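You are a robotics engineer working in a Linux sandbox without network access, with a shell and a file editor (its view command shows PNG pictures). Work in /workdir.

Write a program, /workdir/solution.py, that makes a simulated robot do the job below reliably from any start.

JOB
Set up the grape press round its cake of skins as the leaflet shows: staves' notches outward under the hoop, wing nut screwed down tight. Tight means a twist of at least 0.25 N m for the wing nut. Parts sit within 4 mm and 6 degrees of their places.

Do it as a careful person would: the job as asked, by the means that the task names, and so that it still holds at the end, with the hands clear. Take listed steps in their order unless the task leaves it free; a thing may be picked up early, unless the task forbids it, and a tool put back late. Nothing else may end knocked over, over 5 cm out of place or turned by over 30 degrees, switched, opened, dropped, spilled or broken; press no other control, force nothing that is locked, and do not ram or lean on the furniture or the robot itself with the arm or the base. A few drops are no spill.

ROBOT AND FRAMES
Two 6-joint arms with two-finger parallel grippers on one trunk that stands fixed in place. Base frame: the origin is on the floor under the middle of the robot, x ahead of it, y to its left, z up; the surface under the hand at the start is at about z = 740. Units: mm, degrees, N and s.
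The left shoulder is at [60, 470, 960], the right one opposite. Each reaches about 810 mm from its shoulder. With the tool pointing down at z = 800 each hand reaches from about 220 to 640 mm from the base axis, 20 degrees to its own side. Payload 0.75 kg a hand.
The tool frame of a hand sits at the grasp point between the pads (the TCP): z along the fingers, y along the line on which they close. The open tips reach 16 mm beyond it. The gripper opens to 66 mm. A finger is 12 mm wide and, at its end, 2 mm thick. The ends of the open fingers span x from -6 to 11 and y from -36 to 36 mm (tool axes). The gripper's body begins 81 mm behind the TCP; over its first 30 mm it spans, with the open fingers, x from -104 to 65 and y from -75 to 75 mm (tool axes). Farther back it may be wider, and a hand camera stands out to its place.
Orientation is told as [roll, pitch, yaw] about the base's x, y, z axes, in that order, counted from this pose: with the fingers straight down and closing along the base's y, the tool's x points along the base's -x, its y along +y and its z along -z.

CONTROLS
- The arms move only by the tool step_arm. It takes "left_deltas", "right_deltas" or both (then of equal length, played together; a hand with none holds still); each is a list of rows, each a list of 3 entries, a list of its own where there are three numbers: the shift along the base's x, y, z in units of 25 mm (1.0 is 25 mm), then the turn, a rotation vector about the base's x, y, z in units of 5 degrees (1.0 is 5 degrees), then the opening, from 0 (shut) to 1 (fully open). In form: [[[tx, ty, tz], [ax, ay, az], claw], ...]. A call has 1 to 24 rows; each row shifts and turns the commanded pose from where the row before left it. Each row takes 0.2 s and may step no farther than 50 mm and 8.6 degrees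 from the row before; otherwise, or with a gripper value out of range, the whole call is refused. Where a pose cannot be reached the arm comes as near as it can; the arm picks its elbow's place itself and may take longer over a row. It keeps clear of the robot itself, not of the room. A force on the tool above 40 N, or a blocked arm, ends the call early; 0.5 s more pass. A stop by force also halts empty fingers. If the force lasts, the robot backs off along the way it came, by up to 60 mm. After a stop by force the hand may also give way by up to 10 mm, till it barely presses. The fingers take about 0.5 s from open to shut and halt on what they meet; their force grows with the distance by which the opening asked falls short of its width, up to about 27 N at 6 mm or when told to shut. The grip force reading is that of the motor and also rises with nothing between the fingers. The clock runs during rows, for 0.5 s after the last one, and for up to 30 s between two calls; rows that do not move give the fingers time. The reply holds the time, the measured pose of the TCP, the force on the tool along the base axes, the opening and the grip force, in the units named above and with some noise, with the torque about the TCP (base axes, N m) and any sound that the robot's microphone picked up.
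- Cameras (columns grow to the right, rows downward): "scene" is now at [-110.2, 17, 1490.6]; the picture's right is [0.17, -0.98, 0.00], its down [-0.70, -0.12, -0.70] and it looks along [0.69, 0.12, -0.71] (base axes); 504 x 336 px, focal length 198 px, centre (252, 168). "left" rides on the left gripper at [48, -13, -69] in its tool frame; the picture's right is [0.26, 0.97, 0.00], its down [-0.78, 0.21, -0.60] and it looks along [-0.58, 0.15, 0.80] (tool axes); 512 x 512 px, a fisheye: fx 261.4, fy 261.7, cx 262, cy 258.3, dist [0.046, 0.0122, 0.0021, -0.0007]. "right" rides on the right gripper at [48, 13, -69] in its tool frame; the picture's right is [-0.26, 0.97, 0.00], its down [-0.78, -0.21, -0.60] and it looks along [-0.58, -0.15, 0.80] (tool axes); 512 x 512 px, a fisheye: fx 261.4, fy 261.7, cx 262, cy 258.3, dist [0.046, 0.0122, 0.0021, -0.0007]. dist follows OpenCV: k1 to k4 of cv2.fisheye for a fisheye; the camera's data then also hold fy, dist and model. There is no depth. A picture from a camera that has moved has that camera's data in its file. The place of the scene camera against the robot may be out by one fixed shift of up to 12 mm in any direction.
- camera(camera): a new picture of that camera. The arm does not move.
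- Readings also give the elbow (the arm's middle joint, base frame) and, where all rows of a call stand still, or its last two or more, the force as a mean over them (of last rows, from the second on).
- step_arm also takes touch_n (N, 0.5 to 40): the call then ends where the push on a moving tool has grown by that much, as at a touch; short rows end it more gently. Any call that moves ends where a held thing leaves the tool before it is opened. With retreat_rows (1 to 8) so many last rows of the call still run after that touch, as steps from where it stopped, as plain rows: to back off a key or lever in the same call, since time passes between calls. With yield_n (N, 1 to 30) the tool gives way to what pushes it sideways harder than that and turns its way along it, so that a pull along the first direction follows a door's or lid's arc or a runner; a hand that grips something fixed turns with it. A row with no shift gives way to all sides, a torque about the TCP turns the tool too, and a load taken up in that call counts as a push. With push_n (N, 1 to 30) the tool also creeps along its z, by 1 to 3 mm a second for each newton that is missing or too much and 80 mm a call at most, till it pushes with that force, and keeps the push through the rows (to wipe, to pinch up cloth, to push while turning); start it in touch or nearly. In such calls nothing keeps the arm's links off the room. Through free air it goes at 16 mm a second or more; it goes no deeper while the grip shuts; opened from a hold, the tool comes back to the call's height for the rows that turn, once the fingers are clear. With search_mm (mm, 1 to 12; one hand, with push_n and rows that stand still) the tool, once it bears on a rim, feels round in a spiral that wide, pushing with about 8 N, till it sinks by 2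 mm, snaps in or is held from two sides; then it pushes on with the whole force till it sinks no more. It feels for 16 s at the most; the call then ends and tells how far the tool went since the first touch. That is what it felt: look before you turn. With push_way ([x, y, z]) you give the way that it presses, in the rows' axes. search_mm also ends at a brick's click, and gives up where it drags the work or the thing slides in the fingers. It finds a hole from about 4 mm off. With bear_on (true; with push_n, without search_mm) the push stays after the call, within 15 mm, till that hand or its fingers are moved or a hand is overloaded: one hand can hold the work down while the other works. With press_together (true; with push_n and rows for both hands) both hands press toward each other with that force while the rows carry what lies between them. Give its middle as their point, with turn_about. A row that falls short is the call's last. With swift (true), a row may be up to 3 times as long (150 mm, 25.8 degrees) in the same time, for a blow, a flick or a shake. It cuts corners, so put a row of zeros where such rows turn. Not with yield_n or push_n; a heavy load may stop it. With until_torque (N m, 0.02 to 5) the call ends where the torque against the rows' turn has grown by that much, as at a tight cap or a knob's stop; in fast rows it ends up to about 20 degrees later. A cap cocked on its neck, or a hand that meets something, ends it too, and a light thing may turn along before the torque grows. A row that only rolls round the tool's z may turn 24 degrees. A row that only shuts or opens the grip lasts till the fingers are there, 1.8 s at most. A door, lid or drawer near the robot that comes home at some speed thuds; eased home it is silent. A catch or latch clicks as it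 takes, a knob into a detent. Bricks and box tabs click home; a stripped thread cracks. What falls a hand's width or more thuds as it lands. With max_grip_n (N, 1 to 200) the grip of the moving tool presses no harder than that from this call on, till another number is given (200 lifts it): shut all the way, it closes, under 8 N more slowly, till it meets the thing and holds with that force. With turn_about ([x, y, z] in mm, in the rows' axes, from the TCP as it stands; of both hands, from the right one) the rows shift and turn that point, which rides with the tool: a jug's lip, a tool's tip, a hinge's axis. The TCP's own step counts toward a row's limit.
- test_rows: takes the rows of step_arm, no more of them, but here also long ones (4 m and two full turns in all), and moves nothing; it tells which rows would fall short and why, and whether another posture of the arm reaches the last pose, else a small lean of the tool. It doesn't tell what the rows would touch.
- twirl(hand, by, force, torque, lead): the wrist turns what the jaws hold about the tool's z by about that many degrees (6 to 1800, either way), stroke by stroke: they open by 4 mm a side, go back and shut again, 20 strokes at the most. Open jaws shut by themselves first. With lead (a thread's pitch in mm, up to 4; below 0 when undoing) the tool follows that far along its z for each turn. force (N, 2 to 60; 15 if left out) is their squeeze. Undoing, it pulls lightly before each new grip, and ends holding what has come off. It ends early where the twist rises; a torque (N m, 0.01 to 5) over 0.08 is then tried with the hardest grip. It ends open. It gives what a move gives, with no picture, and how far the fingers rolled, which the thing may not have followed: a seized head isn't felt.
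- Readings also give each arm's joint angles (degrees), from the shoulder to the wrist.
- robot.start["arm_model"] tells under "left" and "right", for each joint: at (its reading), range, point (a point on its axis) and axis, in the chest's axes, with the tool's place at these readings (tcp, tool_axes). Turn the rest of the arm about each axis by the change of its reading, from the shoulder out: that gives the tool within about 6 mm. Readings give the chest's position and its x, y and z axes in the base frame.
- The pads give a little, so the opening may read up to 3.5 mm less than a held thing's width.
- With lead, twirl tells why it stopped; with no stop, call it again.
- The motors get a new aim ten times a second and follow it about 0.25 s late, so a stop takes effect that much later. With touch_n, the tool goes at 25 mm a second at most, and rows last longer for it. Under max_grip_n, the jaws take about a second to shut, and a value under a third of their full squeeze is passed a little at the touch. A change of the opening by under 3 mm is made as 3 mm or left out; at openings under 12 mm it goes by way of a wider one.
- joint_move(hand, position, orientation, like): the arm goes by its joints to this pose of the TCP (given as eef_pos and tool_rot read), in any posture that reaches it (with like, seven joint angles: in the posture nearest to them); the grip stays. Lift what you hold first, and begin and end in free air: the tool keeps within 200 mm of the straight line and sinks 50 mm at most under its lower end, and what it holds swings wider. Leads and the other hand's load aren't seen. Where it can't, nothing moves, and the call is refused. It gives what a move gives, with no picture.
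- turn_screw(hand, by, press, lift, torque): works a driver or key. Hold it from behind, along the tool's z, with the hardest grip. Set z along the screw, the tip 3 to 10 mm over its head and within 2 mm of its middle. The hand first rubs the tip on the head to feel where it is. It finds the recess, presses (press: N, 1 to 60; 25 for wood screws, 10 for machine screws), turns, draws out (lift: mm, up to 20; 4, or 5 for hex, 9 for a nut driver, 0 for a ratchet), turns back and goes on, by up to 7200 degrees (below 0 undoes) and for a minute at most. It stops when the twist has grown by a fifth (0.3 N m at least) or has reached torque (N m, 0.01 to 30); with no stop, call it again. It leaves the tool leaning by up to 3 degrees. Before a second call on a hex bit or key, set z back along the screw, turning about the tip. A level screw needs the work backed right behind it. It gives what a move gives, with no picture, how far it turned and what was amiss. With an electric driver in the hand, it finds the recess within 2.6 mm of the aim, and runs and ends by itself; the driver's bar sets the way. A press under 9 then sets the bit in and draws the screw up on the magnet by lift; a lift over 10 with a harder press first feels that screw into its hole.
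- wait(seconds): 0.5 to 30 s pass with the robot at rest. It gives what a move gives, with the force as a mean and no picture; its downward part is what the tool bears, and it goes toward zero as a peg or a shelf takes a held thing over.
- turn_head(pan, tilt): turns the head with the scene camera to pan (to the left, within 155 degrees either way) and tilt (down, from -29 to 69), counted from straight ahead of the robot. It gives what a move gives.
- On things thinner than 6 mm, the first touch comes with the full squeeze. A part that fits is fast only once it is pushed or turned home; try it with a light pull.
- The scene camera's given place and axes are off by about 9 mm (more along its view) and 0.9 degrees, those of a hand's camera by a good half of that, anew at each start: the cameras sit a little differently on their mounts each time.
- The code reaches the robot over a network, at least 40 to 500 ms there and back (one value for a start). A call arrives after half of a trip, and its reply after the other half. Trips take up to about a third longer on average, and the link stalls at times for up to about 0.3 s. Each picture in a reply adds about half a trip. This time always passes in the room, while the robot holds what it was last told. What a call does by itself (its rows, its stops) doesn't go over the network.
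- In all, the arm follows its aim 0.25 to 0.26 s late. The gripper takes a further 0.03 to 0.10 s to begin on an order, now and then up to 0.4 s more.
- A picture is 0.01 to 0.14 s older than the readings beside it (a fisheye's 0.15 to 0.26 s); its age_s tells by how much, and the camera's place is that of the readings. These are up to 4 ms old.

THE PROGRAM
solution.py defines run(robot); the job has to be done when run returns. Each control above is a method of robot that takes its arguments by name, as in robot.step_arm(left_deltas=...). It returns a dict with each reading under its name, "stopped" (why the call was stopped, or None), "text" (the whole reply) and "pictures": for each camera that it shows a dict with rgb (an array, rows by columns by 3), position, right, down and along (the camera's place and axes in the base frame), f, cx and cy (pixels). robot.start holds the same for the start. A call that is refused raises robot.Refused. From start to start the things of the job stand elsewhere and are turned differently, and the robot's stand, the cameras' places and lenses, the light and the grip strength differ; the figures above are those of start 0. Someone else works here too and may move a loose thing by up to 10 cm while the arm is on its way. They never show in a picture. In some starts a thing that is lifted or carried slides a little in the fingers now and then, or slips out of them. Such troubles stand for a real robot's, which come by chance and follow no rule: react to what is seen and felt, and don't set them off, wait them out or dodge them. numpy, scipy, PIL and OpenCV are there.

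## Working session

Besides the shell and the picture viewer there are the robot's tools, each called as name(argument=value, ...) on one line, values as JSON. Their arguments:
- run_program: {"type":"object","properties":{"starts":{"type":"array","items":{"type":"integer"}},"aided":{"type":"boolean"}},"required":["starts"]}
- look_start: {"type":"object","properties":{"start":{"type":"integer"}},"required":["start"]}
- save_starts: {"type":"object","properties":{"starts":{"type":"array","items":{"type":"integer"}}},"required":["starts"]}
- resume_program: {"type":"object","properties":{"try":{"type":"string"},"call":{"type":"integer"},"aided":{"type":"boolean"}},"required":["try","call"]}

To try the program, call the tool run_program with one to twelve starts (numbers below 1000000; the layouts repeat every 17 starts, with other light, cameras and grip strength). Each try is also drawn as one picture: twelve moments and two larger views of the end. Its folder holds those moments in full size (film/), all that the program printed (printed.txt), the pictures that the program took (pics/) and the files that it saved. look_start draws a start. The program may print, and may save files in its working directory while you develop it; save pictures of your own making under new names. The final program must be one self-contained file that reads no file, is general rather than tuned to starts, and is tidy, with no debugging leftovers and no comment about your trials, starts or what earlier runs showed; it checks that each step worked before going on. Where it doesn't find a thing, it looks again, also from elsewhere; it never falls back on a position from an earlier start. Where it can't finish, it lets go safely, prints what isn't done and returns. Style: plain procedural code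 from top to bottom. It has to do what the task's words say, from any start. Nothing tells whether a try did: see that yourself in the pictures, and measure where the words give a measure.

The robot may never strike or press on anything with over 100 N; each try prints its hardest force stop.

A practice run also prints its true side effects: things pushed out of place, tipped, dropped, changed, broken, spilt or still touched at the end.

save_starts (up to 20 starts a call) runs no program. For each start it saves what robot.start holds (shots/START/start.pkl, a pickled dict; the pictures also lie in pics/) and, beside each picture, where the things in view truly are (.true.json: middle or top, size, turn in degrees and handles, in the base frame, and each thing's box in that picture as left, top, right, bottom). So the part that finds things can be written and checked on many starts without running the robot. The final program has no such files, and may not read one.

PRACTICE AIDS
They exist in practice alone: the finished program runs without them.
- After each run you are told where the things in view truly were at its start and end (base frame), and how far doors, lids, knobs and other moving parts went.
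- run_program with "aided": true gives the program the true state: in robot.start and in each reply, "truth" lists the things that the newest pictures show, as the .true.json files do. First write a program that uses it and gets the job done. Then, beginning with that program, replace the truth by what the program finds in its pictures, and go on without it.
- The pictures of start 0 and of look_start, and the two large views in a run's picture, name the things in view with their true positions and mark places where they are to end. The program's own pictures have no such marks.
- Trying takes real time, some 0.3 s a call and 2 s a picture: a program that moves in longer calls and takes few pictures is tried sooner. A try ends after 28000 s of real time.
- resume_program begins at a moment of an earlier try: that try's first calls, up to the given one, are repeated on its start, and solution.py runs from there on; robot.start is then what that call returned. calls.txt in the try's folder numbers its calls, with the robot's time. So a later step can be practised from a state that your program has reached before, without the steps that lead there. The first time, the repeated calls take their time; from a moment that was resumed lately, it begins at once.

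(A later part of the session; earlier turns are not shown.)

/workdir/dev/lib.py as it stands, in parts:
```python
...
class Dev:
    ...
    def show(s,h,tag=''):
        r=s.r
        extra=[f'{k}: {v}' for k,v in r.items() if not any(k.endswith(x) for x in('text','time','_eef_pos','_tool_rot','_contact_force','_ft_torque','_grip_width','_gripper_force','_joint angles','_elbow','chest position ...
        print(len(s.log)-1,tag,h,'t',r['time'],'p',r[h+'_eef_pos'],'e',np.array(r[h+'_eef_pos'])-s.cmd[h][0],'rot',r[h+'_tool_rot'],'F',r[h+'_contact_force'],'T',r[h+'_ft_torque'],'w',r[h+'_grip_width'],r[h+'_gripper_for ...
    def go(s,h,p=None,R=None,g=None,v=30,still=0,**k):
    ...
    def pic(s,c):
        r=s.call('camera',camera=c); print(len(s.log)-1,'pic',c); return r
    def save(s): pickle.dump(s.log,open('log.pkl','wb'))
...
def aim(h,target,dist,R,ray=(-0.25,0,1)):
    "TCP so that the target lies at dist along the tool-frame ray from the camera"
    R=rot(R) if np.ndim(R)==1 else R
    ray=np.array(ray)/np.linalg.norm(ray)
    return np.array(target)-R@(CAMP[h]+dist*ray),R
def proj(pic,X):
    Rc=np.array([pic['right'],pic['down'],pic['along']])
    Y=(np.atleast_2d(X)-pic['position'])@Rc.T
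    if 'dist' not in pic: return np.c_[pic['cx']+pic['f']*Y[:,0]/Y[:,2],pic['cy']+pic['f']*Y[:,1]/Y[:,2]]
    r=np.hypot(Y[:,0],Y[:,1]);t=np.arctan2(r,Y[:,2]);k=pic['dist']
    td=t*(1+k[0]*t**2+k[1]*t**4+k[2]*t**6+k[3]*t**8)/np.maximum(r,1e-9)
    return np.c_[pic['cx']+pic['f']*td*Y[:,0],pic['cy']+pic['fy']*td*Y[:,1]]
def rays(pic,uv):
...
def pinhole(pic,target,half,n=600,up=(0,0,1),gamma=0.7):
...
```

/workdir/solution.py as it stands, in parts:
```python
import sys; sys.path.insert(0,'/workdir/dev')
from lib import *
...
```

run_program(starts=[15], aided=true)

```text
start 15: the program ran to its end; ended at 29 s after 25 calls; force stops 0; side effects: none; picture: runs/004_start15/film.png
truly, at the start (base frame, mm): press base middle [421.0, -38.0, 840.0], turned -90.0 degrees; oak stave middle [330.0, 113.0, 791.0], turned 177.0 degrees; oak stave middle [434.0, 331.0, 791.0], turned 5.0 degrees; oak stave middle [276.0, -41.0, 791.0], turned -157.0 degrees; oak stave middle [438.0, 132.0, 791.0], turned 15.0 degrees; oak stave middle [415.0, 442.0, 791.0], turned -171.0 degrees; oak stave middle [281.0, 65.0, 791.0], turned -89.0 degrees; oak stave middle [273.0, 418.0, 791.0], turned 101.0 degrees; oak stave middle [562.0, 223.0, 791.0], turned 125.0 degrees; iron hoop middle [284.0, -264.0, 749.0], turned -102.0 degrees; half board middle [445.0, -201.0, 760.0], turned -100.0 degrees; dark block middle [514.0, -444.0, 752.0], turned 83.0 degrees; half board middle [450.0, -302.0, 760.0], turned -93.0 degrees; dark block middle [432.0, -430.0, 752.0], turned -54.0 degrees; pressure plate middle [305.0, -503.0, 750.0], turned -166.0 degrees; wing nut middle [543.0, 313.0, 757.0], turned -152.0 degrees
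truly, at the end (base frame, mm): press base middle [421.0, -38.0, 840.0], turned -90.0 degrees; oak stave middle [330.0, 113.0, 791.0], turned 177.0 degrees; oak stave middle [434.0, 331.0, 791.0], turned 5.0 degrees; oak stave middle [276.0, -41.0, 791.0], turned -157.0 degrees; oak stave middle [438.0, 132.0, 791.0], turned 15.0 degrees; oak stave middle [415.0, 442.0, 791.0], turned -171.0 degrees; oak stave middle [281.0, 65.0, 791.0], turned -89.0 degrees; oak stave middle [273.0, 418.0, 791.0], turned 101.0 degrees; oak stave middle [562.0, 223.0, 791.0], turned 125.0 degrees; iron hoop middle [284.0, -264.0, 749.0], turned -102.0 degrees; half board middle [445.0, -201.0, 760.0], turned -100.0 degrees; dark block middle [514.0, -444.0, 752.0], turned 83.0 degrees; half board middle [450.0, -302.0, 760.0], turned -93.0 degrees; dark block middle [432.0, -430.0, 752.0], turned -54.0 degrees; pressure plate middle [305.0, -503.0, 750.0], turned -166.0 degrees; wing nut middle [543.0, 313.0, 757.0], turned -152.0 degrees
2] T [0.09, -0.05, 0.03] w 66.0 0.1 q [43.9, 45.9, 0.0, 38.1, -26.8, 59.4, 39.4] left_mean force: [3.12, -1.71, 0.62] right_mean force: [-6.41, -5.56, -1.7]
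9 pic right
10  right t 10.9 p [600.7, -122.0, 972.5] e [  0.7  -2.  -17.5] rot [-0.9, -43.6, 15.7] F [6.6, 4.3, -0.5] T [-0.08, 0.06, -0.04] w 66.0 0.1 q [37.6, 34.6, 0.0, 66.3, -24.6, 40.6, 35.4] left_mean force: [2.72, -1.68, 0.84] right_mean force: [5.9, 4.85, -0.25]
11 pic right
12  right t 12.6 p [619.3, -173.1, 924.7] e [-0.7 -3.1 -5.3] rot [0.1, -44.6, 15.0] F [2.8, 1.1, 1.1] T [0.01, 0.12, -0.06] w 66.0 0.0 q [31.5, 34.1, 0.0, 77.0, -25.1, 27.8, 34.4] left_mean force: [2.47, -1.88, 0.33] right_mean force: [2.6, 1.96, 0.32]
13 pic right
14  right t 14.0 p [619.9, -193.0, 880.6] e [-0.1 -3.   0.6] rot [0.0, -45.3, 15.3] F [1.0, 0.8, 1.6] T [-0.07, 0.06, -0.06] w 66.0 0.2 q [29.5, 36.0, 0.0, 83.2, -32.0, 19.2, 40.6] left_mean force: [2.41, -1.49, 0.41] right_mean force: [0.57, 0.28, 1.31]
15 pic right
16  right t 15.7 p [600.1, -192.2, 999.5] e [  0.1  -2.2 -20.5] rot [-0.7, -43.4, 15.7] F [0.9, 0.4, -2.7] T [0.07, -0.1, 0.05] w 66.0 0.0 q [30.8, 25.0, 0.0, 76.9, -18.4, 37.3, 25.9]
17  right t 18.2 p [352.6, -298.9, 1051.1] e [2.6 1.1 1.1] rot [-0.2, -0.3, 0.3] F [3.2, 2.1, 1.1] T [0.01, -0.07, -0.03] w 66.0 0.0 q [30.4, -3.9, 0.0, 96.3, -0.3, 87.5, 30.1]
18  left t 21.2 p [547.0, 83.0, 1043.8] e [-3.   3.  -6.2] rot [-0.2, -43.9, -15.4] F [-5.1, 4.8, -2.0] T [0.05, 0.11, 0.03] w 66.0 0.1 q [44.7, 28.9, 0.0, 62.2, -25.3, 51.6, 38.3] left_mean force: [-4.27, 4.24, -1.45] right_mean force: [3.35, 2.02, 0.94]
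19 pic left
20  left t 22.9 p [618.7, 51.9, 1003.7] e [-1.3  1.9 -6.3] rot [-0.8, -44.1, -25.1] F [-8.9, 7.0, -2.4] T [-0.06, -0.12, -0.04] w 66.0 0.1 q [39.4, 48.3, 0.0, 35.6, -11.4, 53.3, 17.1] left_mean force: [-6.81, 5.65, -2.16] right_mean force: [3.1, 1.82, 0.7]
21 pic left
22  left t 24.7 p [618.1, 52.9, 896.7] e [-1.9  2.9 -3.3] rot [-0.8, -44.3, -25.1] F [2.0, -1.0, 0.9] T [0.05, 0.13, 0.03] w 66.0 0.0 q [39.4, 49.9, 0.0, 53.2, -16.2, 34.4, 23.7] left_mean force: [2.38, -1.91, 0.96] right_mean force: [2.88, 1.89, 0.42]
23 pic left
24  left t 26.1 p [618.9, 52.0, 1004.7] e [-1.1  2.  -5.3] rot [-0.8, -44.2, -25.1] F [-7.7, 7.1, -1.9] T [-0.02, -0.08, 0.03] w 66.0 0.0 q [39.4, 48.3, 0.0, 35.4, -11.4, 53.5, 17.2]
25  left t 29.3 p [353.3, 296.7, 1050.0] e [ 3.3 -3.3  0. ] rot [-0.4, 0.1, -0.5] F [3.3, -4.0, 1.7] T [0.01, -0.14, -0.01] w 66.0 0.2 q [30.3, -3.6, 0.0, 96.2, 0.4, 87.3, 29.8]
```

```bash
cd /workdir; cat > dev/v1.py <<'E'
import sys; sys.path.insert(0,'/workdir/dev')
from lib import *
L=pickle.load(open('runs/004_start15/log.pkl','rb'))
ims=[]
for i,(n,k,r) in enumerate(L):
    if n=='camera':
        p=r['pictures'][k['camera']]
        u=np.linspace(130,-250,760);v=np.linspace(1060,740,640)
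        X=np.stack(np.broadcast_arrays(700+(v[:,None]-740)*0.2,u[None,:],v[:,None]),-1)
        m=proj(p,X.reshape(-1,3)).reshape(640,760,2).astype('f4')
        im=cv2.remap(np.ascontiguousarray(p['rgb'][:,:,::-1]),m[...,0],m[...,1],cv2.INTER_CUBIC)
        cv2.putText(im,str(i),(5,25),0,0.8,(0,255,255),2)
        ims.append(im)
cv2.imwrite('tmp/a.png',np.vstack([np.hstack(ims[0:2]),np.hstack([ims[4],ims[5]])]))
cv2.imwrite('tmp/b.png',np.vstack([np.hstack([ims[6],ims[3]]),np.hstack([ims[8],ims[9]])]))
E
python3 dev/v1.py
```

```text
(no output)
```

View /workdir/tmp/a.png

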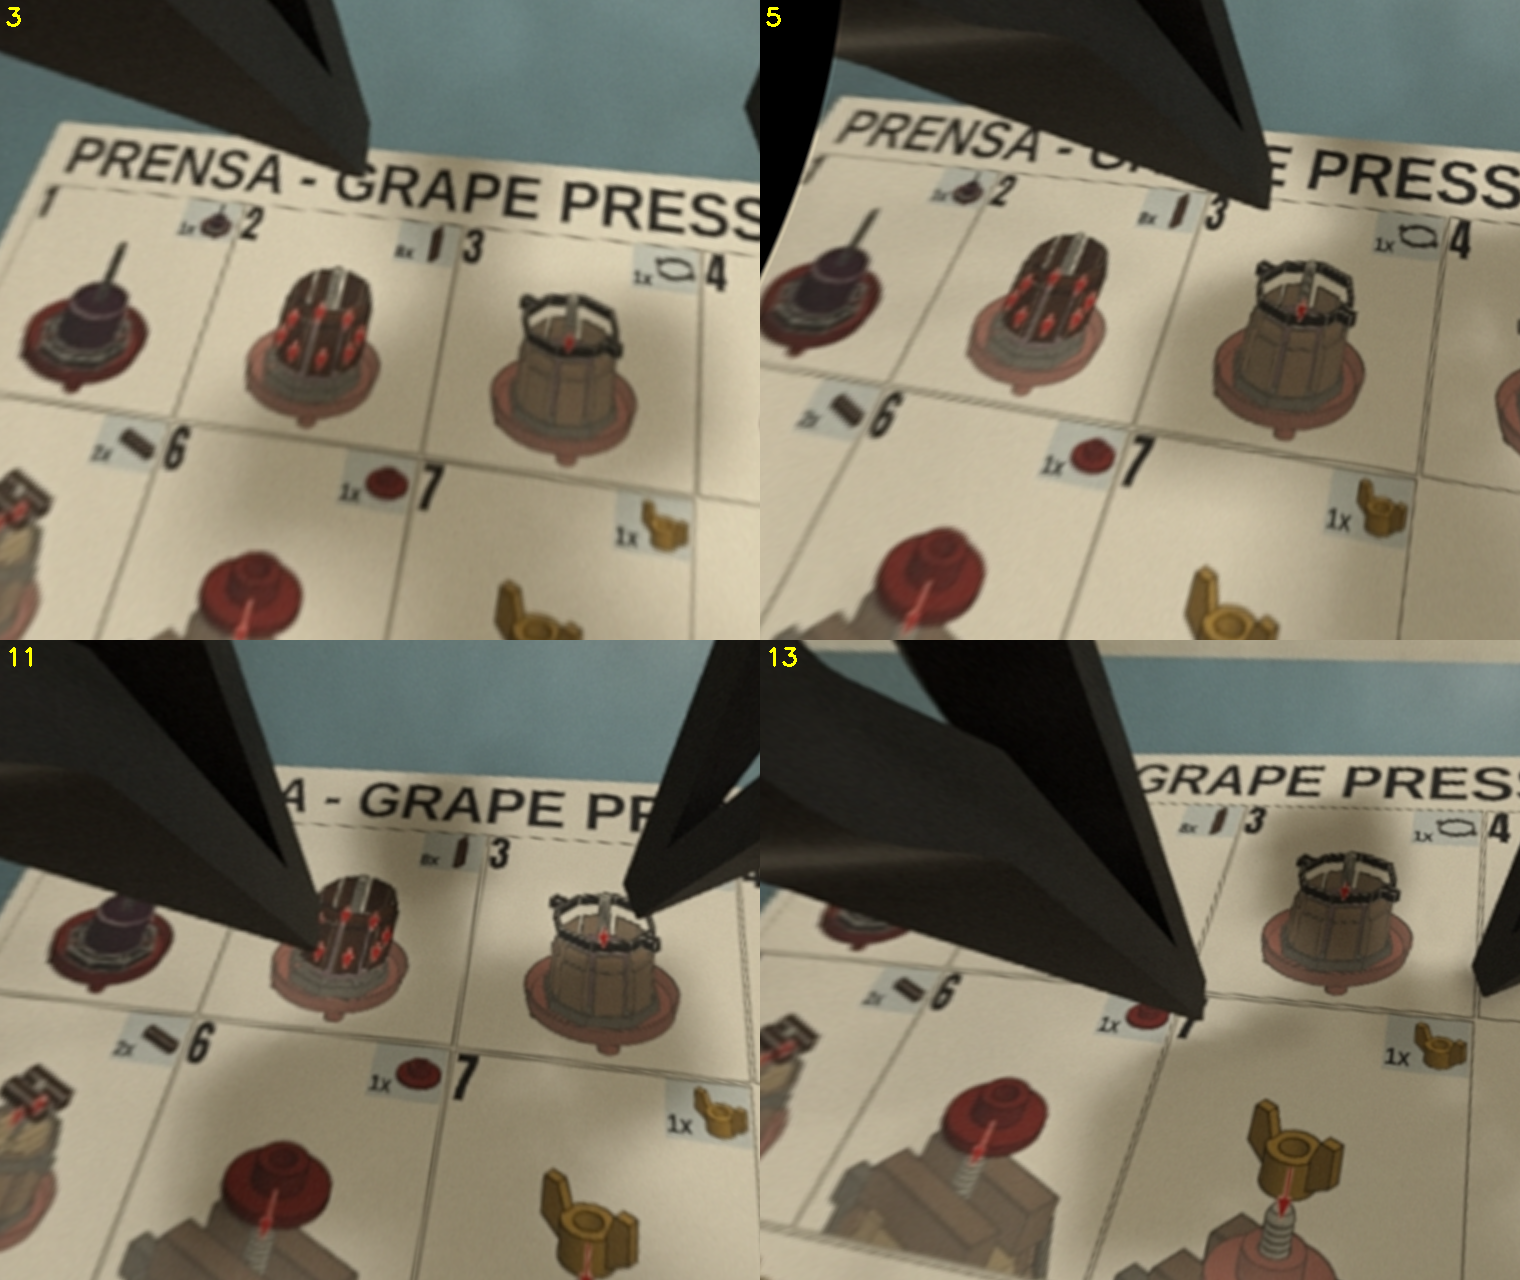

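View /workdir/tmp/b.png

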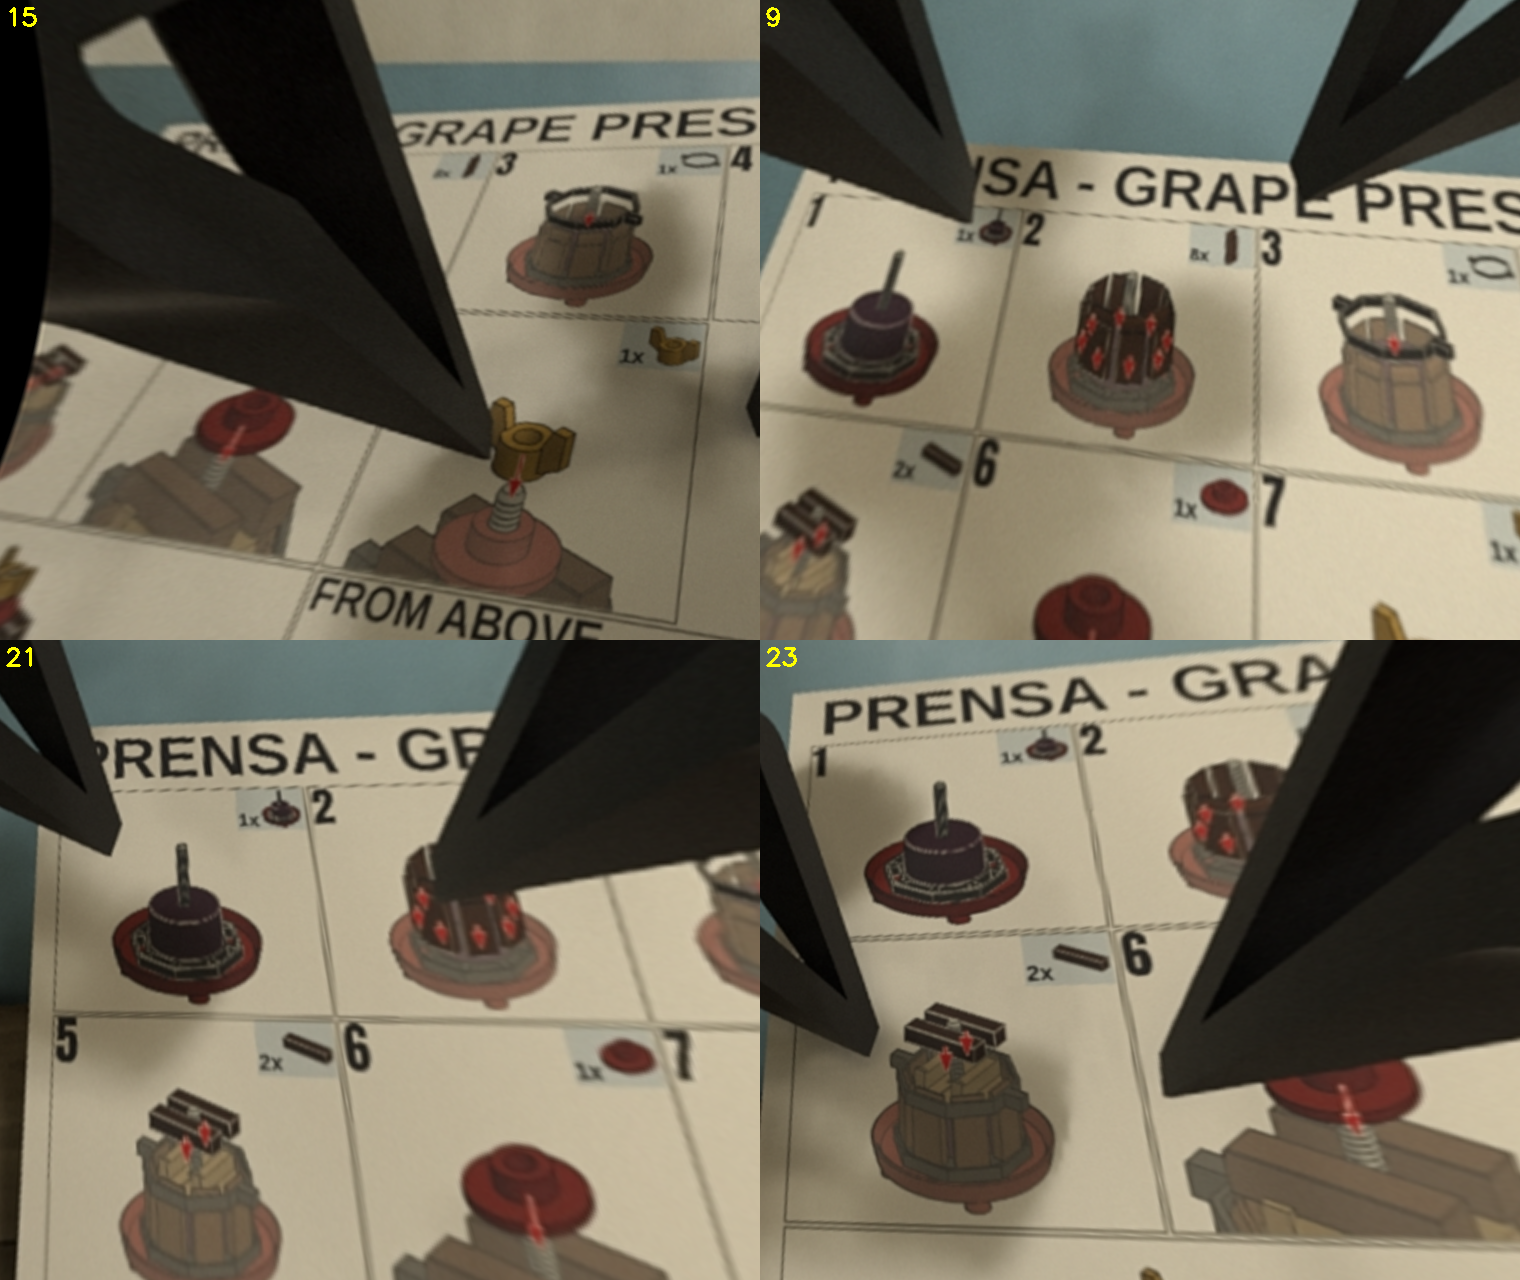

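```bash
cd /workdir; cat > dev/v1.py <<'E'
import sys; sys.path.insert(0,'/workdir/dev')
from lib import *
L=pickle.load(open('runs/004_start15/log.pkl','rb'))
def P(i): return list(L[i][2]['pictures'].values())[0]
a=np.hstack([cv2.resize(P(i)['rgb'][::-1,::-1,::-1],None,fx=1.5,fy=1.5,interpolation=cv2.INTER_CUBIC) for i in (5,15)])
b=np.hstack([cv2.resize(P(i)['rgb'][::-1,::-1,::-1],None,fx=1.5,fy=1.5,interpolation=cv2.INTER_CUBIC) for i in (13,23)])
cv2.imwrite('tmp/a.png',np.vstack([a,b]))
E
python3 dev/v1.py
```

```text
(no output)
```

View /workdir/tmp/a.png

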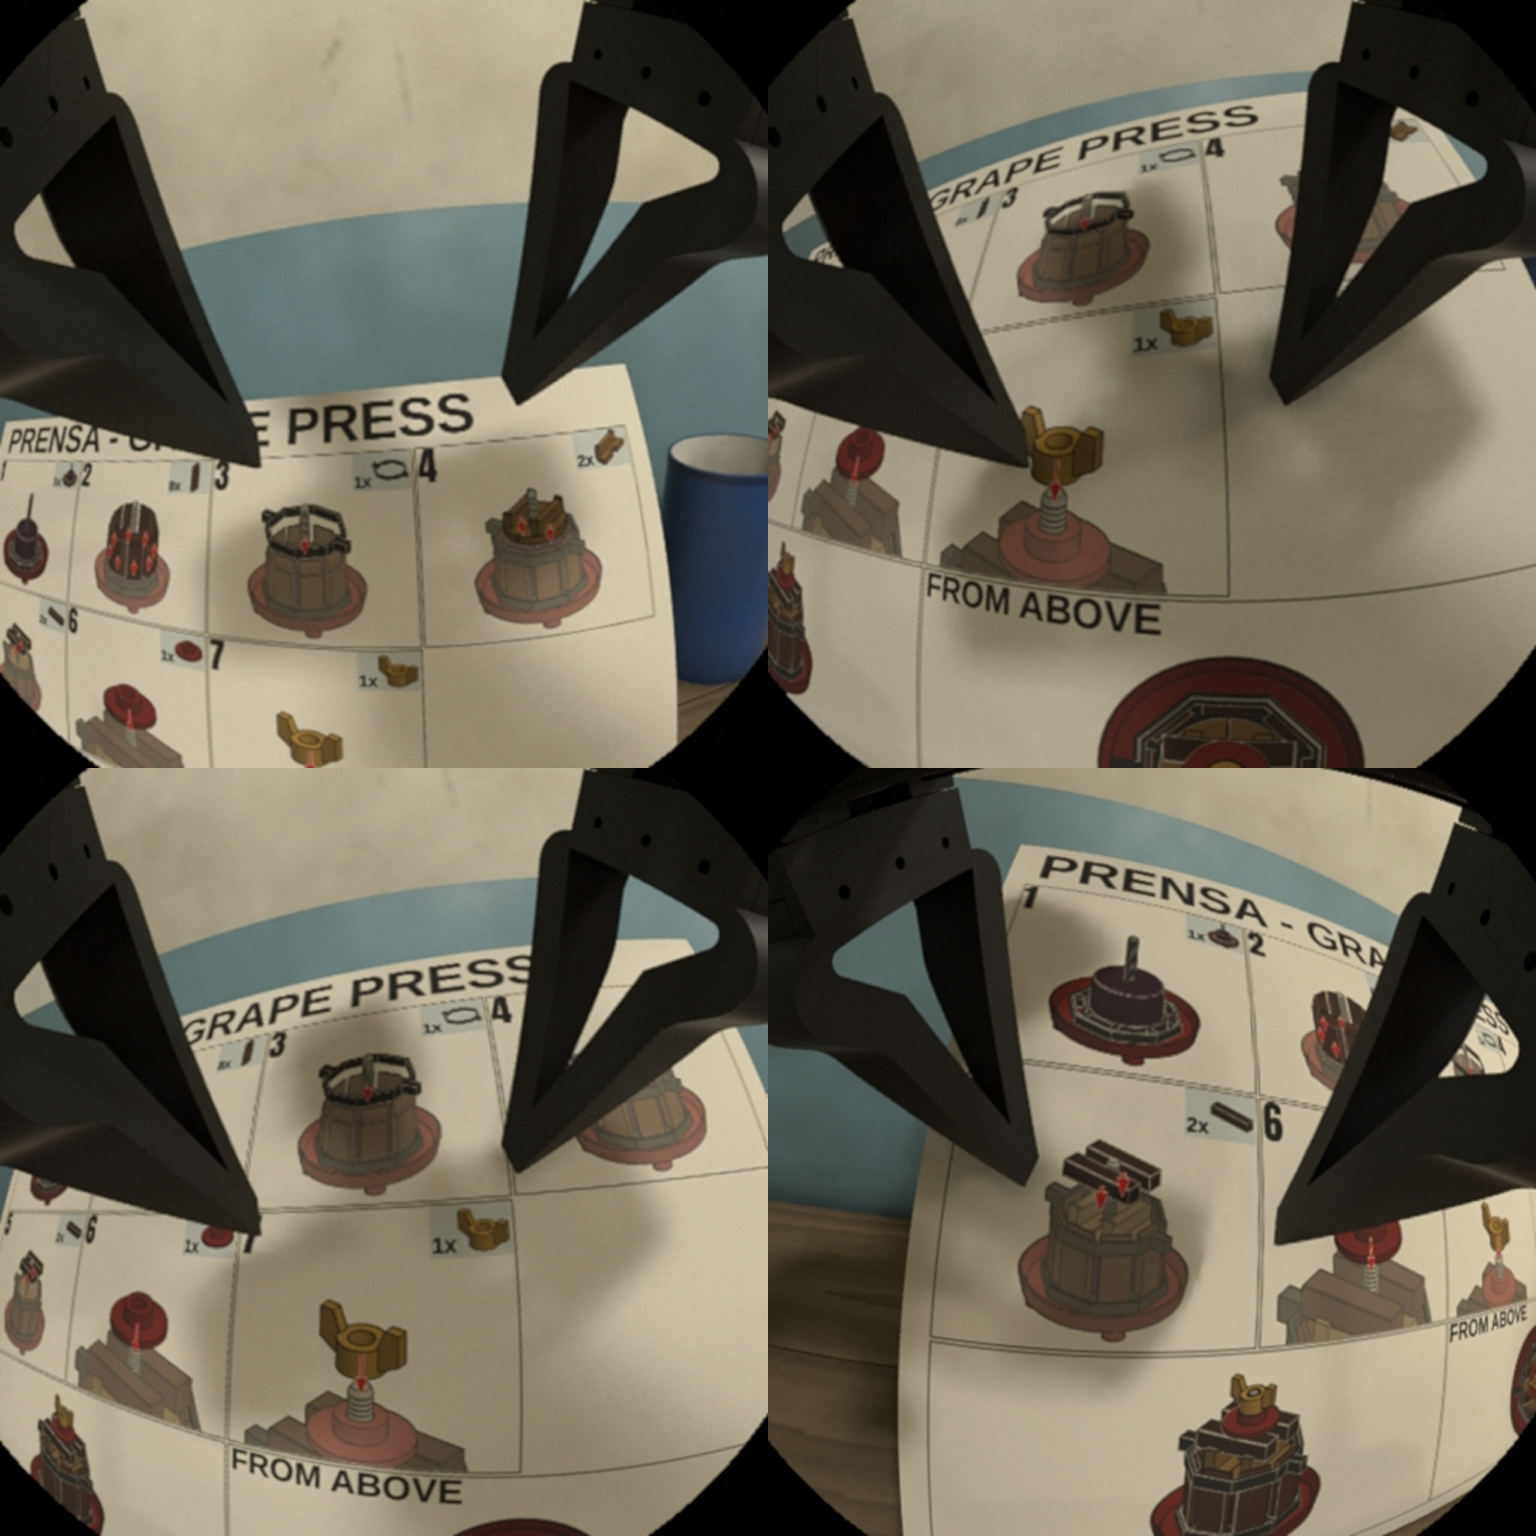

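```bash
cd /workdir; cat > solution.py <<'E'
import sys; sys.path.insert(0,'/workdir/dev')
from lib import *
def run(robot):
    D=Dev(robot)
    T=robot.start['truth']
    D.go('left',[350,300,1050],[0,0,0])
    def view(h,c,dist,r,ray=(-0.2,0,1)):
        p,R=aim(h,c,dist,r,ray)
        if D.go(h,p,R,still=2) is not None: D.pic(h)
    D.go('right',[560,-190,1000],[0,-15,15])
    D.go('right',[630,-190,870],[0,-20,20],still=2); D.pic('right')
    D.go('right',[660,-170,840],[0,-25,20],still=2); D.pic('right')
    D.go('right',[560,-190,1000],[0,-15,15])
    for c,d,yaws in (([450,-302,760],150,(0,90,-90)),([284,-264,749],200,(0,-90,90)),([305,-503,750],130,(0,90)),([470,-437,752],170,(0,90))):
        for y in yaws:
            view('right',c,d,[0,0,y])
            view('right',c,d,[0,-30,y],(-0.05,0,1)) if y==0 else None
        D.go('right',D.cmd['right'][0]+[0,0,60])
    D.go('right',[330,-200,1000],[0,0,45])
    c=np.array([421,-38,790.])
    for y in (0,45,90,135):
        view('right',c,260,[0,0,y],(-0.1,0,1))
    D.go('right',[330,-200,1000],[0,0,45])
    D.go('right',[350,-130,860],[0,0,55],still=2); D.pic('right')
    D.go('right',[330,-150,830],[0,-30,55],still=2); D.pic('right')
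    D.go('right',[330,-200,1000],[0,0,45])
    D.go('right',[350,-300,1050],[0,0,0])
    for y in (0,-60,-120,60):
        view('left',[434,331,810],160,[0,0,y],(-0.4,0,1))
    D.go('left',[434,331,950])
    for y in (60,0,-90):
        view('left',[543,313,757],190,[0,0,y],(-0.3,0,1))
    D.go('left',[350,250,950],[0,0,0],still=2); D.pic('left')
    D.go('left',[350,250,1050],[0,0,0])
    D.save()
E
```

```text
(no output)
```

run_program(starts=[15], aided=true)

```text
start 15: the program ran to its end; ended at 99 s after 68 calls; force stops 1, the hardest at 40 N; side effects: none; picture: runs/005_start15/film.png
truly, at the start (base frame, mm): press base middle [421.0, -38.0, 840.0], turned -90.0 degrees; oak stave middle [330.0, 113.0, 791.0], turned 177.0 degrees; oak stave middle [434.0, 331.0, 791.0], turned 5.0 degrees; oak stave middle [276.0, -41.0, 791.0], turned -157.0 degrees; oak stave middle [438.0, 132.0, 791.0], turned 15.0 degrees; oak stave middle [415.0, 442.0, 791.0], turned -171.0 degrees; oak stave middle [281.0, 65.0, 791.0], turned -89.0 degrees; oak stave middle [273.0, 418.0, 791.0], turned 101.0 degrees; oak stave middle [562.0, 223.0, 791.0], turned 125.0 degrees; iron hoop middle [284.0, -264.0, 749.0], turned -102.0 degrees; half board middle [445.0, -201.0, 760.0], turned -100.0 degrees; dark block middle [514.0, -444.0, 752.0], turned 83.0 degrees; half board middle [450.0, -302.0, 760.0], turned -93.0 degrees; dark block middle [432.0, -430.0, 752.0], turned -54.0 degrees; pressure plate middle [305.0, -503.0, 750.0], turned -166.0 degrees; wing nut middle [543.0, 313.0, 757.0], turned -152.0 degrees
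truly, at the end (base frame, mm): press base middle [421.0, -38.0, 840.0], turned -90.0 degrees; oak stave middle [330.0, 113.0, 791.0], turned 177.0 degrees; oak stave middle [434.0, 331.0, 791.0], turned 5.0 degrees; oak stave middle [276.0, -41.0, 791.0], turned -157.0 degrees; oak stave middle [438.0, 132.0, 791.0], turned 15.0 degrees; oak stave middle [415.0, 442.0, 791.0], turned -171.0 degrees; oak stave middle [281.0, 65.0, 791.0], turned -89.0 degrees; oak stave middle [273.0, 418.0, 791.0], turned 101.0 degrees; oak stave middle [562.0, 223.0, 791.0], turned 125.0 degrees; iron hoop middle [284.0, -264.0, 749.0], turned -102.0 degrees; half board middle [445.0, -201.0, 760.0], turned -100.0 degrees; dark block middle [514.0, -444.0, 752.0], turned 83.0 degrees; half board middle [450.0, -302.0, 760.0], turned -93.0 degrees; dark block middle [432.0, -430.0, 752.0], turned -54.0 degrees; pressure plate middle [305.0, -503.0, 750.0], turned -166.0 degrees; wing nut middle [543.0, 313.0, 757.0], turned -152.0 degrees
16] rot [-1.1, 0.9, -60.0] F [-2.7, 0.3, 0.2] T [0.04, 0.06, 0.0] w 66.0 0.0 q [18.0, 15.8, 0.0, 102.9, 0.2, 62.8, -42.1] left_mean force: [-4.05, 0.91, -0.17] right_mean force: [1.94, 1.26, -0.56] stops so far: 1, the hardest at 40 N
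53 pic left
54  left t 78.7 p [449.6, 334.8, 888.6] e [-1.37  0.41 -0.96] rot [-1.2, -0.2, -119.3] F [-4.1, 1.8, 0.9] T [-0.04, -0.03, 0.02] w 66.0 0.0 q [19.1, 18.2, 0.0, 99.2, -0.1, 63.7, -100.1] left_mean force: [-3.9, 1.72, -0.28] right_mean force: [1.8, 0.74, -0.2] stops so far: 1, the hardest at 40 N
55 pic left
57  left t 84.9 p [417.9, 327.0, 884.6] e [ 0.87 -0.61 -4.96] rot [1.3, 0.3, 59.8] F [4.5, -1.7, -1.2] T [-0.02, -0.04, 0.01] w 66.0 0.0 q [21.7, 14.2, 0.0, 106.2, 0.1, 61.0, 81.4] left_mean force: [4.78, -1.64, -1.57] right_mean force: [1.29, 0.78, 0.05] stops so far: 1, the hardest at 40 N
58 pic left
59  left t 86.2 p [430.2, 328.5, 939.6] e [ -3.8  -2.5 -10.4] rot [2.1, 0.4, 59.8] F [0.2, -0.7, -2.0] T [-0.03, -0.11, 0.0] w 66.0 0.1 q [20.9, 12.2, 0.0, 97.5, 0.1, 72.4, 80.6] stops so far: 1, the hardest at 40 N
60  left t 88.1 p [527.2, 310.1, 867.7] e [-1.24 -3.69 -2.29] rot [0.9, 0.3, 59.9] F [-5.0, 2.3, -0.3] T [-0.06, -0.11, -0.01] w 66.0 0.0 q [18.8, 34.0, 0.0, 77.1, 0.1, 69.8, 78.6] left_mean force: [-5.29, 1.75, -0.29] right_mean force: [1.28, 0.81, -0.22] stops so far: 1, the hardest at 40 N
61 pic left
62  left t 90.8 p [534.3, 323.1, 867.5] e [-2.1  -2.9  -2.49] rot [0.2, 1.2, 0.3] F [-1.3, 0.7, 0.3] T [0.02, 0.16, 0.0] w 66.0 0.2 q [17.1, 34.7, 0.0, 75.8, 0.2, 70.7, 17.3] left_mean force: [-3.29, 0.75, 0.31] right_mean force: [1.39, 0.77, -0.38] stops so far: 1, the hardest at 40 N
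63 pic left
64  left t 94.2 p [554.0, 319.2, 868.4] e [-2.   -0.4  -1.59] rot [-1.4, 0.5, -89.8] F [-7.0, 2.4, 0.2] T [-0.04, -0.1, 0.01] w 66.0 0.1 q [17.0, 38.9, 0.0, 68.1, -0.1, 74.5, -72.8] left_mean force: [-6.41, 2.34, 0.25] right_mean force: [1.05, 0.61, -0.1] stops so far: 1, the hardest at 40 N
65 pic left
66  left t 97.7 p [353.1, 248.3, 945.4] e [ 3.1 -1.7 -4.6] rot [0.3, 1.1, -0.1] F [3.8, -2.6, -0.9] T [0.01, -0.04, -0.01] w 66.0 0.0 q [36.9, 6.0, 0.0, 104.8, 0.5, 70.2, 36.5] left_mean force: [3.8, -3.2, -0.38] right_mean force: [1.01, 0.49, -0.14] stops so far: 1, the hardest at 40 N
67 pic left
68  left t 99.1 p [352.0, 248.5, 1040.5] e [ 2.  -1.5 -9.5] rot [0.7, 1.7, 0.1] F [1.2, -0.8, -2.2] T [-0.04, -0.12, -0.01] w 66.0 0.1 q [36.9, 2.6, 0.0, 90.6, 0.5, 88.6, 36.9] stops so far: 1, the hardest at 40 N
```

```bash
cd /workdir; sed -e 's/left_mean force.*//' runs/005_start15/printed.txt | cut -c1-260 | grep -v pic | head -24;  cat > dev/v1.py <<'E'
import sys; sys.path.insert(0,'/workdir/dev')
from lib import *
L=pickle.load(open(sys.argv[1]+'/log.pkl','rb'))
def P(i): return list(L[i][2]['pictures'].values())[0]
idx=[i for i,(n,k,r) in enumerate(L) if n=='camera']
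print(idx)
ims=[]
for i in idx:
    im=(255*(P(i)['rgb'][::-1,::-1,::-1]/255.)**0.7).astype('u1').copy(); im=cv2.resize(im,(256,256),interpolation=cv2.INTER_AREA); cv2.putText(im,str(i),(3,20),0,0.7,(0,255,255),2); ims.append(im)
while len(ims)%6: ims.append(ims[0]*0)
cv2.imwrite('tmp/a.png',np.vstack([np.hstack(ims[i:i+6]) for i in range(0,len(ims),6)]))
E
python3 dev/v1.py runs/005_start15
```

```text
1  left t 2.0 p [352.8, 297.7, 1050.2] e [ 2.8 -2.3  0.2] rot [0.2, 0.9, 0.0] F [4.4, -1.9, 2.5] T [0.11, 0.05, 0.03] w 66.0 0.1 q [30.3, -3.2, 0.0, 95.7, 0.3, 88.4, 30.2]
2  right t 3.9 p [555.9, -190.5, 994.9] e [-4.1 -0.5 -5.1] rot [0.2, -14.4, 15.1] F [-5.2, -3.4, -1.3] T [-0.01, 0.11, -0.02] w 66.0 0.1 q [30.7, 35.2, 0.0, 51.5, -3.7, 79.5, 15.7]
3  right t 5.9 p [627.8, -185.3, 872.9] e [-2.2  4.7  2.9] rot [0.3, -20.3, 20.4] F [0.0, 1.4, 3.8] T [-0.19, 0.03, -0.05] w 66.0 0.2 q [27.3, 50.5, 0.0, 48.0, -2.4, 61.3, 7.6] 
5  right t 7.0 p [636.4, -179.0, 856.6] e [-23.6  -9.   16.6] rot [0.0, -21.5, 20.2] F [7.7, 4.5, -1.6] T [0.04, -0.1, 0.0] w 66.0 0.1 q [27.6, 53.6, 0.0, 45.6, -3.2, 59.6, 8.5] stopped: stopped in row 3 (right hand): the force on the tool passed its limit at 
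7  right t 9.0 p [565.0, -188.8, 998.1] e [ 5.   1.2 -1.9] rot [-0.1, -14.2, 14.9] F [0.8, 0.6, -1.6] T [0.11, -0.03, 0.06] w 66.0 0.1 q [30.5, 38.4, 0.0, 45.2, -3.9, 82.9, 15.6] stops so far: 1, the hardest at 40 N
8  right t 11.6 p [468.7, -315.3, 850.5] e [ 0.12 -0.3  12.41] rot [-0.6, -0.4, 0.1] F [4.2, 1.2, -1.6] T [-0.1, 0.11, 0.01] w 66.0 0.0 q [21.1, 25.0, 0.0, 96.5, -0.8, 58.4, 21.3] 
10  right t 13.4 p [446.7, -316.8, 865.2] e [ 2.02 -1.8  14.96] rot [-0.4, -30.6, -0.1] F [3.6, 1.6, -0.8] T [-0.07, 0.08, -0.05] w 66.0 0.1 q [28.5, 9.6, 0.0, 124.4, -38.7, 23.4, 61.4] 
12  right t 16.9 p [462.9, -286.7, 858.2] e [-0.1  -3.28 20.11] rot [1.3, -1.7, 89.3] F [-4.4, -2.1, 0.6] T [0.06, -0.1, -0.04] w 66.0 0.0 q [23.5, 25.5, 0.0, 93.9, 2.3, 61.2, -66.9] 
15  right t 23.1 p [439.0, -320.3, 852.4] e [ 2.    0.28 14.31] rot [-1.2, -2.7, -90.3] F [3.1, 1.2, -2.0] T [0.11, -0.08, -0.01] w 66.0 0.0 q [22.5, 21.4, 0.0, 102.2, -2.3, 58.6, 114.1] 
17  right t 24.2 p [435.8, -322.9, 907.5] e [-1.2  -2.32  9.41] rot [-1.6, -3.1, -90.5] F [0.6, -0.1, -2.5] T [0.01, -0.1, 0.04] w 66.0 0.2 q [22.5, 16.0, 0.0, 98.6, -2.3, 68.1, 113.9] stops so far: 1, the hardest at 40 N
18  right t 27.6 p [296.6, -279.4, 896.2] e [ 3.82 -2.4  20.08] rot [-0.5, -1.1, -0.8] F [3.5, 2.0, 0.0] T [-0.05, 0.09, 0.03] w 66.0 0.1 q [39.6, -1.5, 0.0, 124.9, -1.2, 56.1, 41.0] 
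20  right t 29.5 p [255.5, -278.6, 903.7] e [ 3.96 -1.6  22.46] rot [-0.3, -31.5, -0.2] F [1.1, 2.4, -1.8] T [0.09, -0.03, 0.05] w 66.0 0.1 q [64.7, -14.6, 0.0, 144.2, -42.5, 44.7, 94.4] 
22  right t 32.9 p [272.1, -275.2, 898.2] e [ 1.1  -2.42 22.08] rot [-0.2, -2.6, -90.4] F [-2.6, -1.3, -1.0] T [0.09, -0.04, -0.02] w 66.0 0.0 q [43.8, -3.0, 0.0, 126.3, -2.0, 58.6, 135.2] 
25  right t 39.1 p [297.4, -256.6, 898.1] e [ 0.4  -1.38 21.98] rot [1.0, -1.4, 89.6] F [-2.8, -1.5, -0.8] T [0.02, -0.1, 0.03] w 66.0 0.1 q [40.9, 1.1, 0.0, 121.3, 2.0, 57.4, -49.9] 
27  right t 40.2 p [297.1, -256.7, 951.4] e [ 0.1  -1.48 15.28] rot [1.8, -0.9, 89.6] F [0.0, 0.2, -2.4] T [0.07, -0.02, -0.03] w 66.0 0.2 q [40.8, -3.1, 0.0, 115.0, 2.0, 68.9, -49.6] stops so far: 1, the hardest at 40 N
28  right t 43.5 p [328.1, -512.9, 833.4] e [ 0.6   3.1  24.92] rot [0.3, -1.6, -0.1] F [-0.2, 0.3, 2.3] T [0.03, 0.11, 0.0] w 66.0 0.1 q [-9.5, 1.6, 0.0, 137.0, 0.9, 40.0, -10.1] 
30  right t 45.5 p [312.6, -512.8, 848.1] e [ 2.07  3.2  24.66] rot [1.0, -31.4, -0.7] F [2.6, -0.3, -0.8] T [0.08, 0.03, 0.0] w 66.0 0.1 q [-16.8, -14.1, 0.0, 159.5, 64.4, 10.3, -78.0] 
32  right t 49.0 p [316.4, -479.0, 833.0] e [-1.6   1.5  24.52] rot [1.0, -2.2, 89.4] F [-2.8, -0.4, 0.3] T [0.01, -0.12, -0.04] w 66.0 0.1 q [-3.7, 0.8, 0.0, 138.2, 3.1, 42.1, -95.5] 
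34  right t 50.1 p [315.7, -478.7, 887.3] e [-2.3   1.8  18.82] rot [1.8, -2.2, 89.6] F [-0.2, -0.5, -2.7] T [0.01, -0.04, 0.0] w 66.0 0.0 q [-3.6, -7.3, 0.0, 133.8, 2.5, 55.4, -94.8] stops so far: 1, the hardest at 40 N
35  right t 53.4 p [483.5, -449.0, 870.6] e [-1.16  1.   20.9 ] rot [0.5, -1.3, -0.3] F [-4.0, -0.7, 0.3] T [0.02, -0.09, 0.03] w 66.0 0.1 q [2.6, 20.3, 0.0, 99.8, 0.5, 58.7, 2.7] 
37  right t 55.3 p [455.4, -448.3, 877.3] e [ 1.58  1.7  18.26] rot [0.3, -30.6, -0.5] F [4.3, 0.3, -1.3] T [0.0, 0.13, -0.03] w 66.0 0.1 q [4.2, 3.5, 0.0, 130.1, -7.6, 16.1, 11.3] 
39  right t 58.7 p [481.3, -422.0, 870.4] e [-1.7   0.34 20.7 ] rot [1.2, -1.9, 89.2] F [-3.3, -0.9, 0.3] T [0.03, -0.11, -0.03] w 66.0 0.0 q [5.6, 21.6, 0.0, 97.7, 2.2, 61.7, -84.7] 
41  right t 59.9 p [482.0, -421.3, 919.0] e [-1.    1.04  9.3 ] rot [2.5, -1.7, 89.4] F [0.2, -0.4, -2.7] T [0.04, -0.1, 0.02] w 66.0 0.1 q [5.7, 18.7, 0.0, 92.2, 2.1, 71.5, -84.5] stops so far: 1, the hardest at 40 N
42  right t 62.4 p [332.4, -200.5, 1015.9] e [ 2.4 -0.5 15.9] rot [0.5, -0.5, 44.7] F [-1.0, -1.9, -2.4] T [0.08, -0.06, 0.0] w 66.0 0.0 q [44.5, 4.8, 0.0, 92.6, 0.5, 82.2, -0.4] stops so far: 1, the hardest at 40 N
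[4, 6, 9, 11, 13, 16, 19, 21, 23, 26, 29, 31, 33, 36, 38, 40, 45, 47, 51, 53, 55, 58, 61, 63, 65, 67]
```

View /workdir/tmp/a.png

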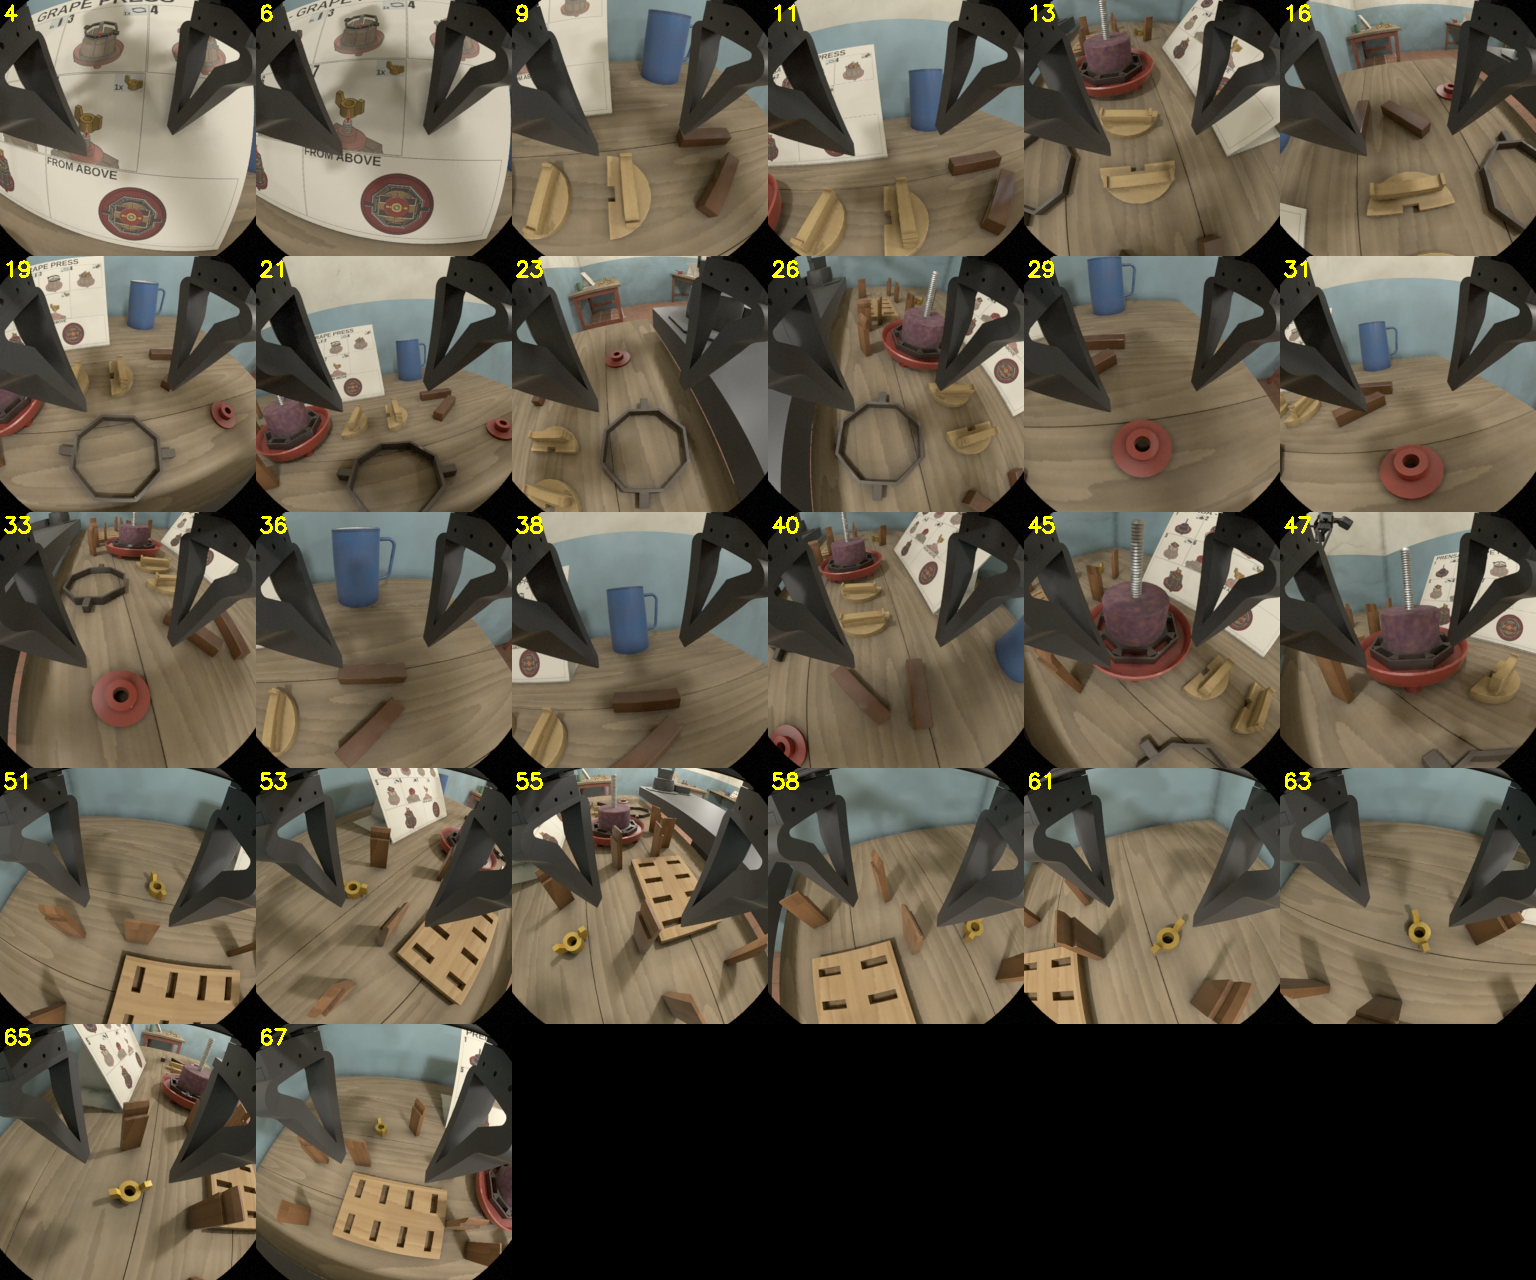

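```bash
cd /workdir; cat > dev/v2.py <<'E'
import sys; sys.path.insert(0,'/workdir/dev')
from lib import *
L=pickle.load(open('runs/005_start15/log.pkl','rb'))
def P(i): return list(L[i][2]['pictures'].values())[0]
def crop(i,u,v,half,n=500):
    p=P(i); d=rays(p,[[511-2*u,511-2*v]])[0]
    return pinhole(p,p['position']+100*d,half,n,up=-np.array(p['down'])*-1)
def sheet(name,items,c=3):
    ims=[crop(*it) for it in items]
    cv2.imwrite(name,np.vstack([np.hstack(ims[i:i+c]) for i in range(0,len(ims),c)]))
sheet('tmp/a.png',[(6,142,202,33),(9,115,195,42),(13,112,182,36),(16,128,192,36),(9,34,200,42),(47,220,165,25),(45,112,125,50),(47,128,145,42),(47,128,70,32)])
sheet('tmp/b.png',[(53,125,78,22),(65,135,100,25),(61,55,168,26),(61,142,168,22),(65,130,168,22),(53,98,120,15),(29,118,192,28),(19,115,200,48),(33,95,75,32)])
E
python3 dev/v2.py
```

```text
(no output)
```

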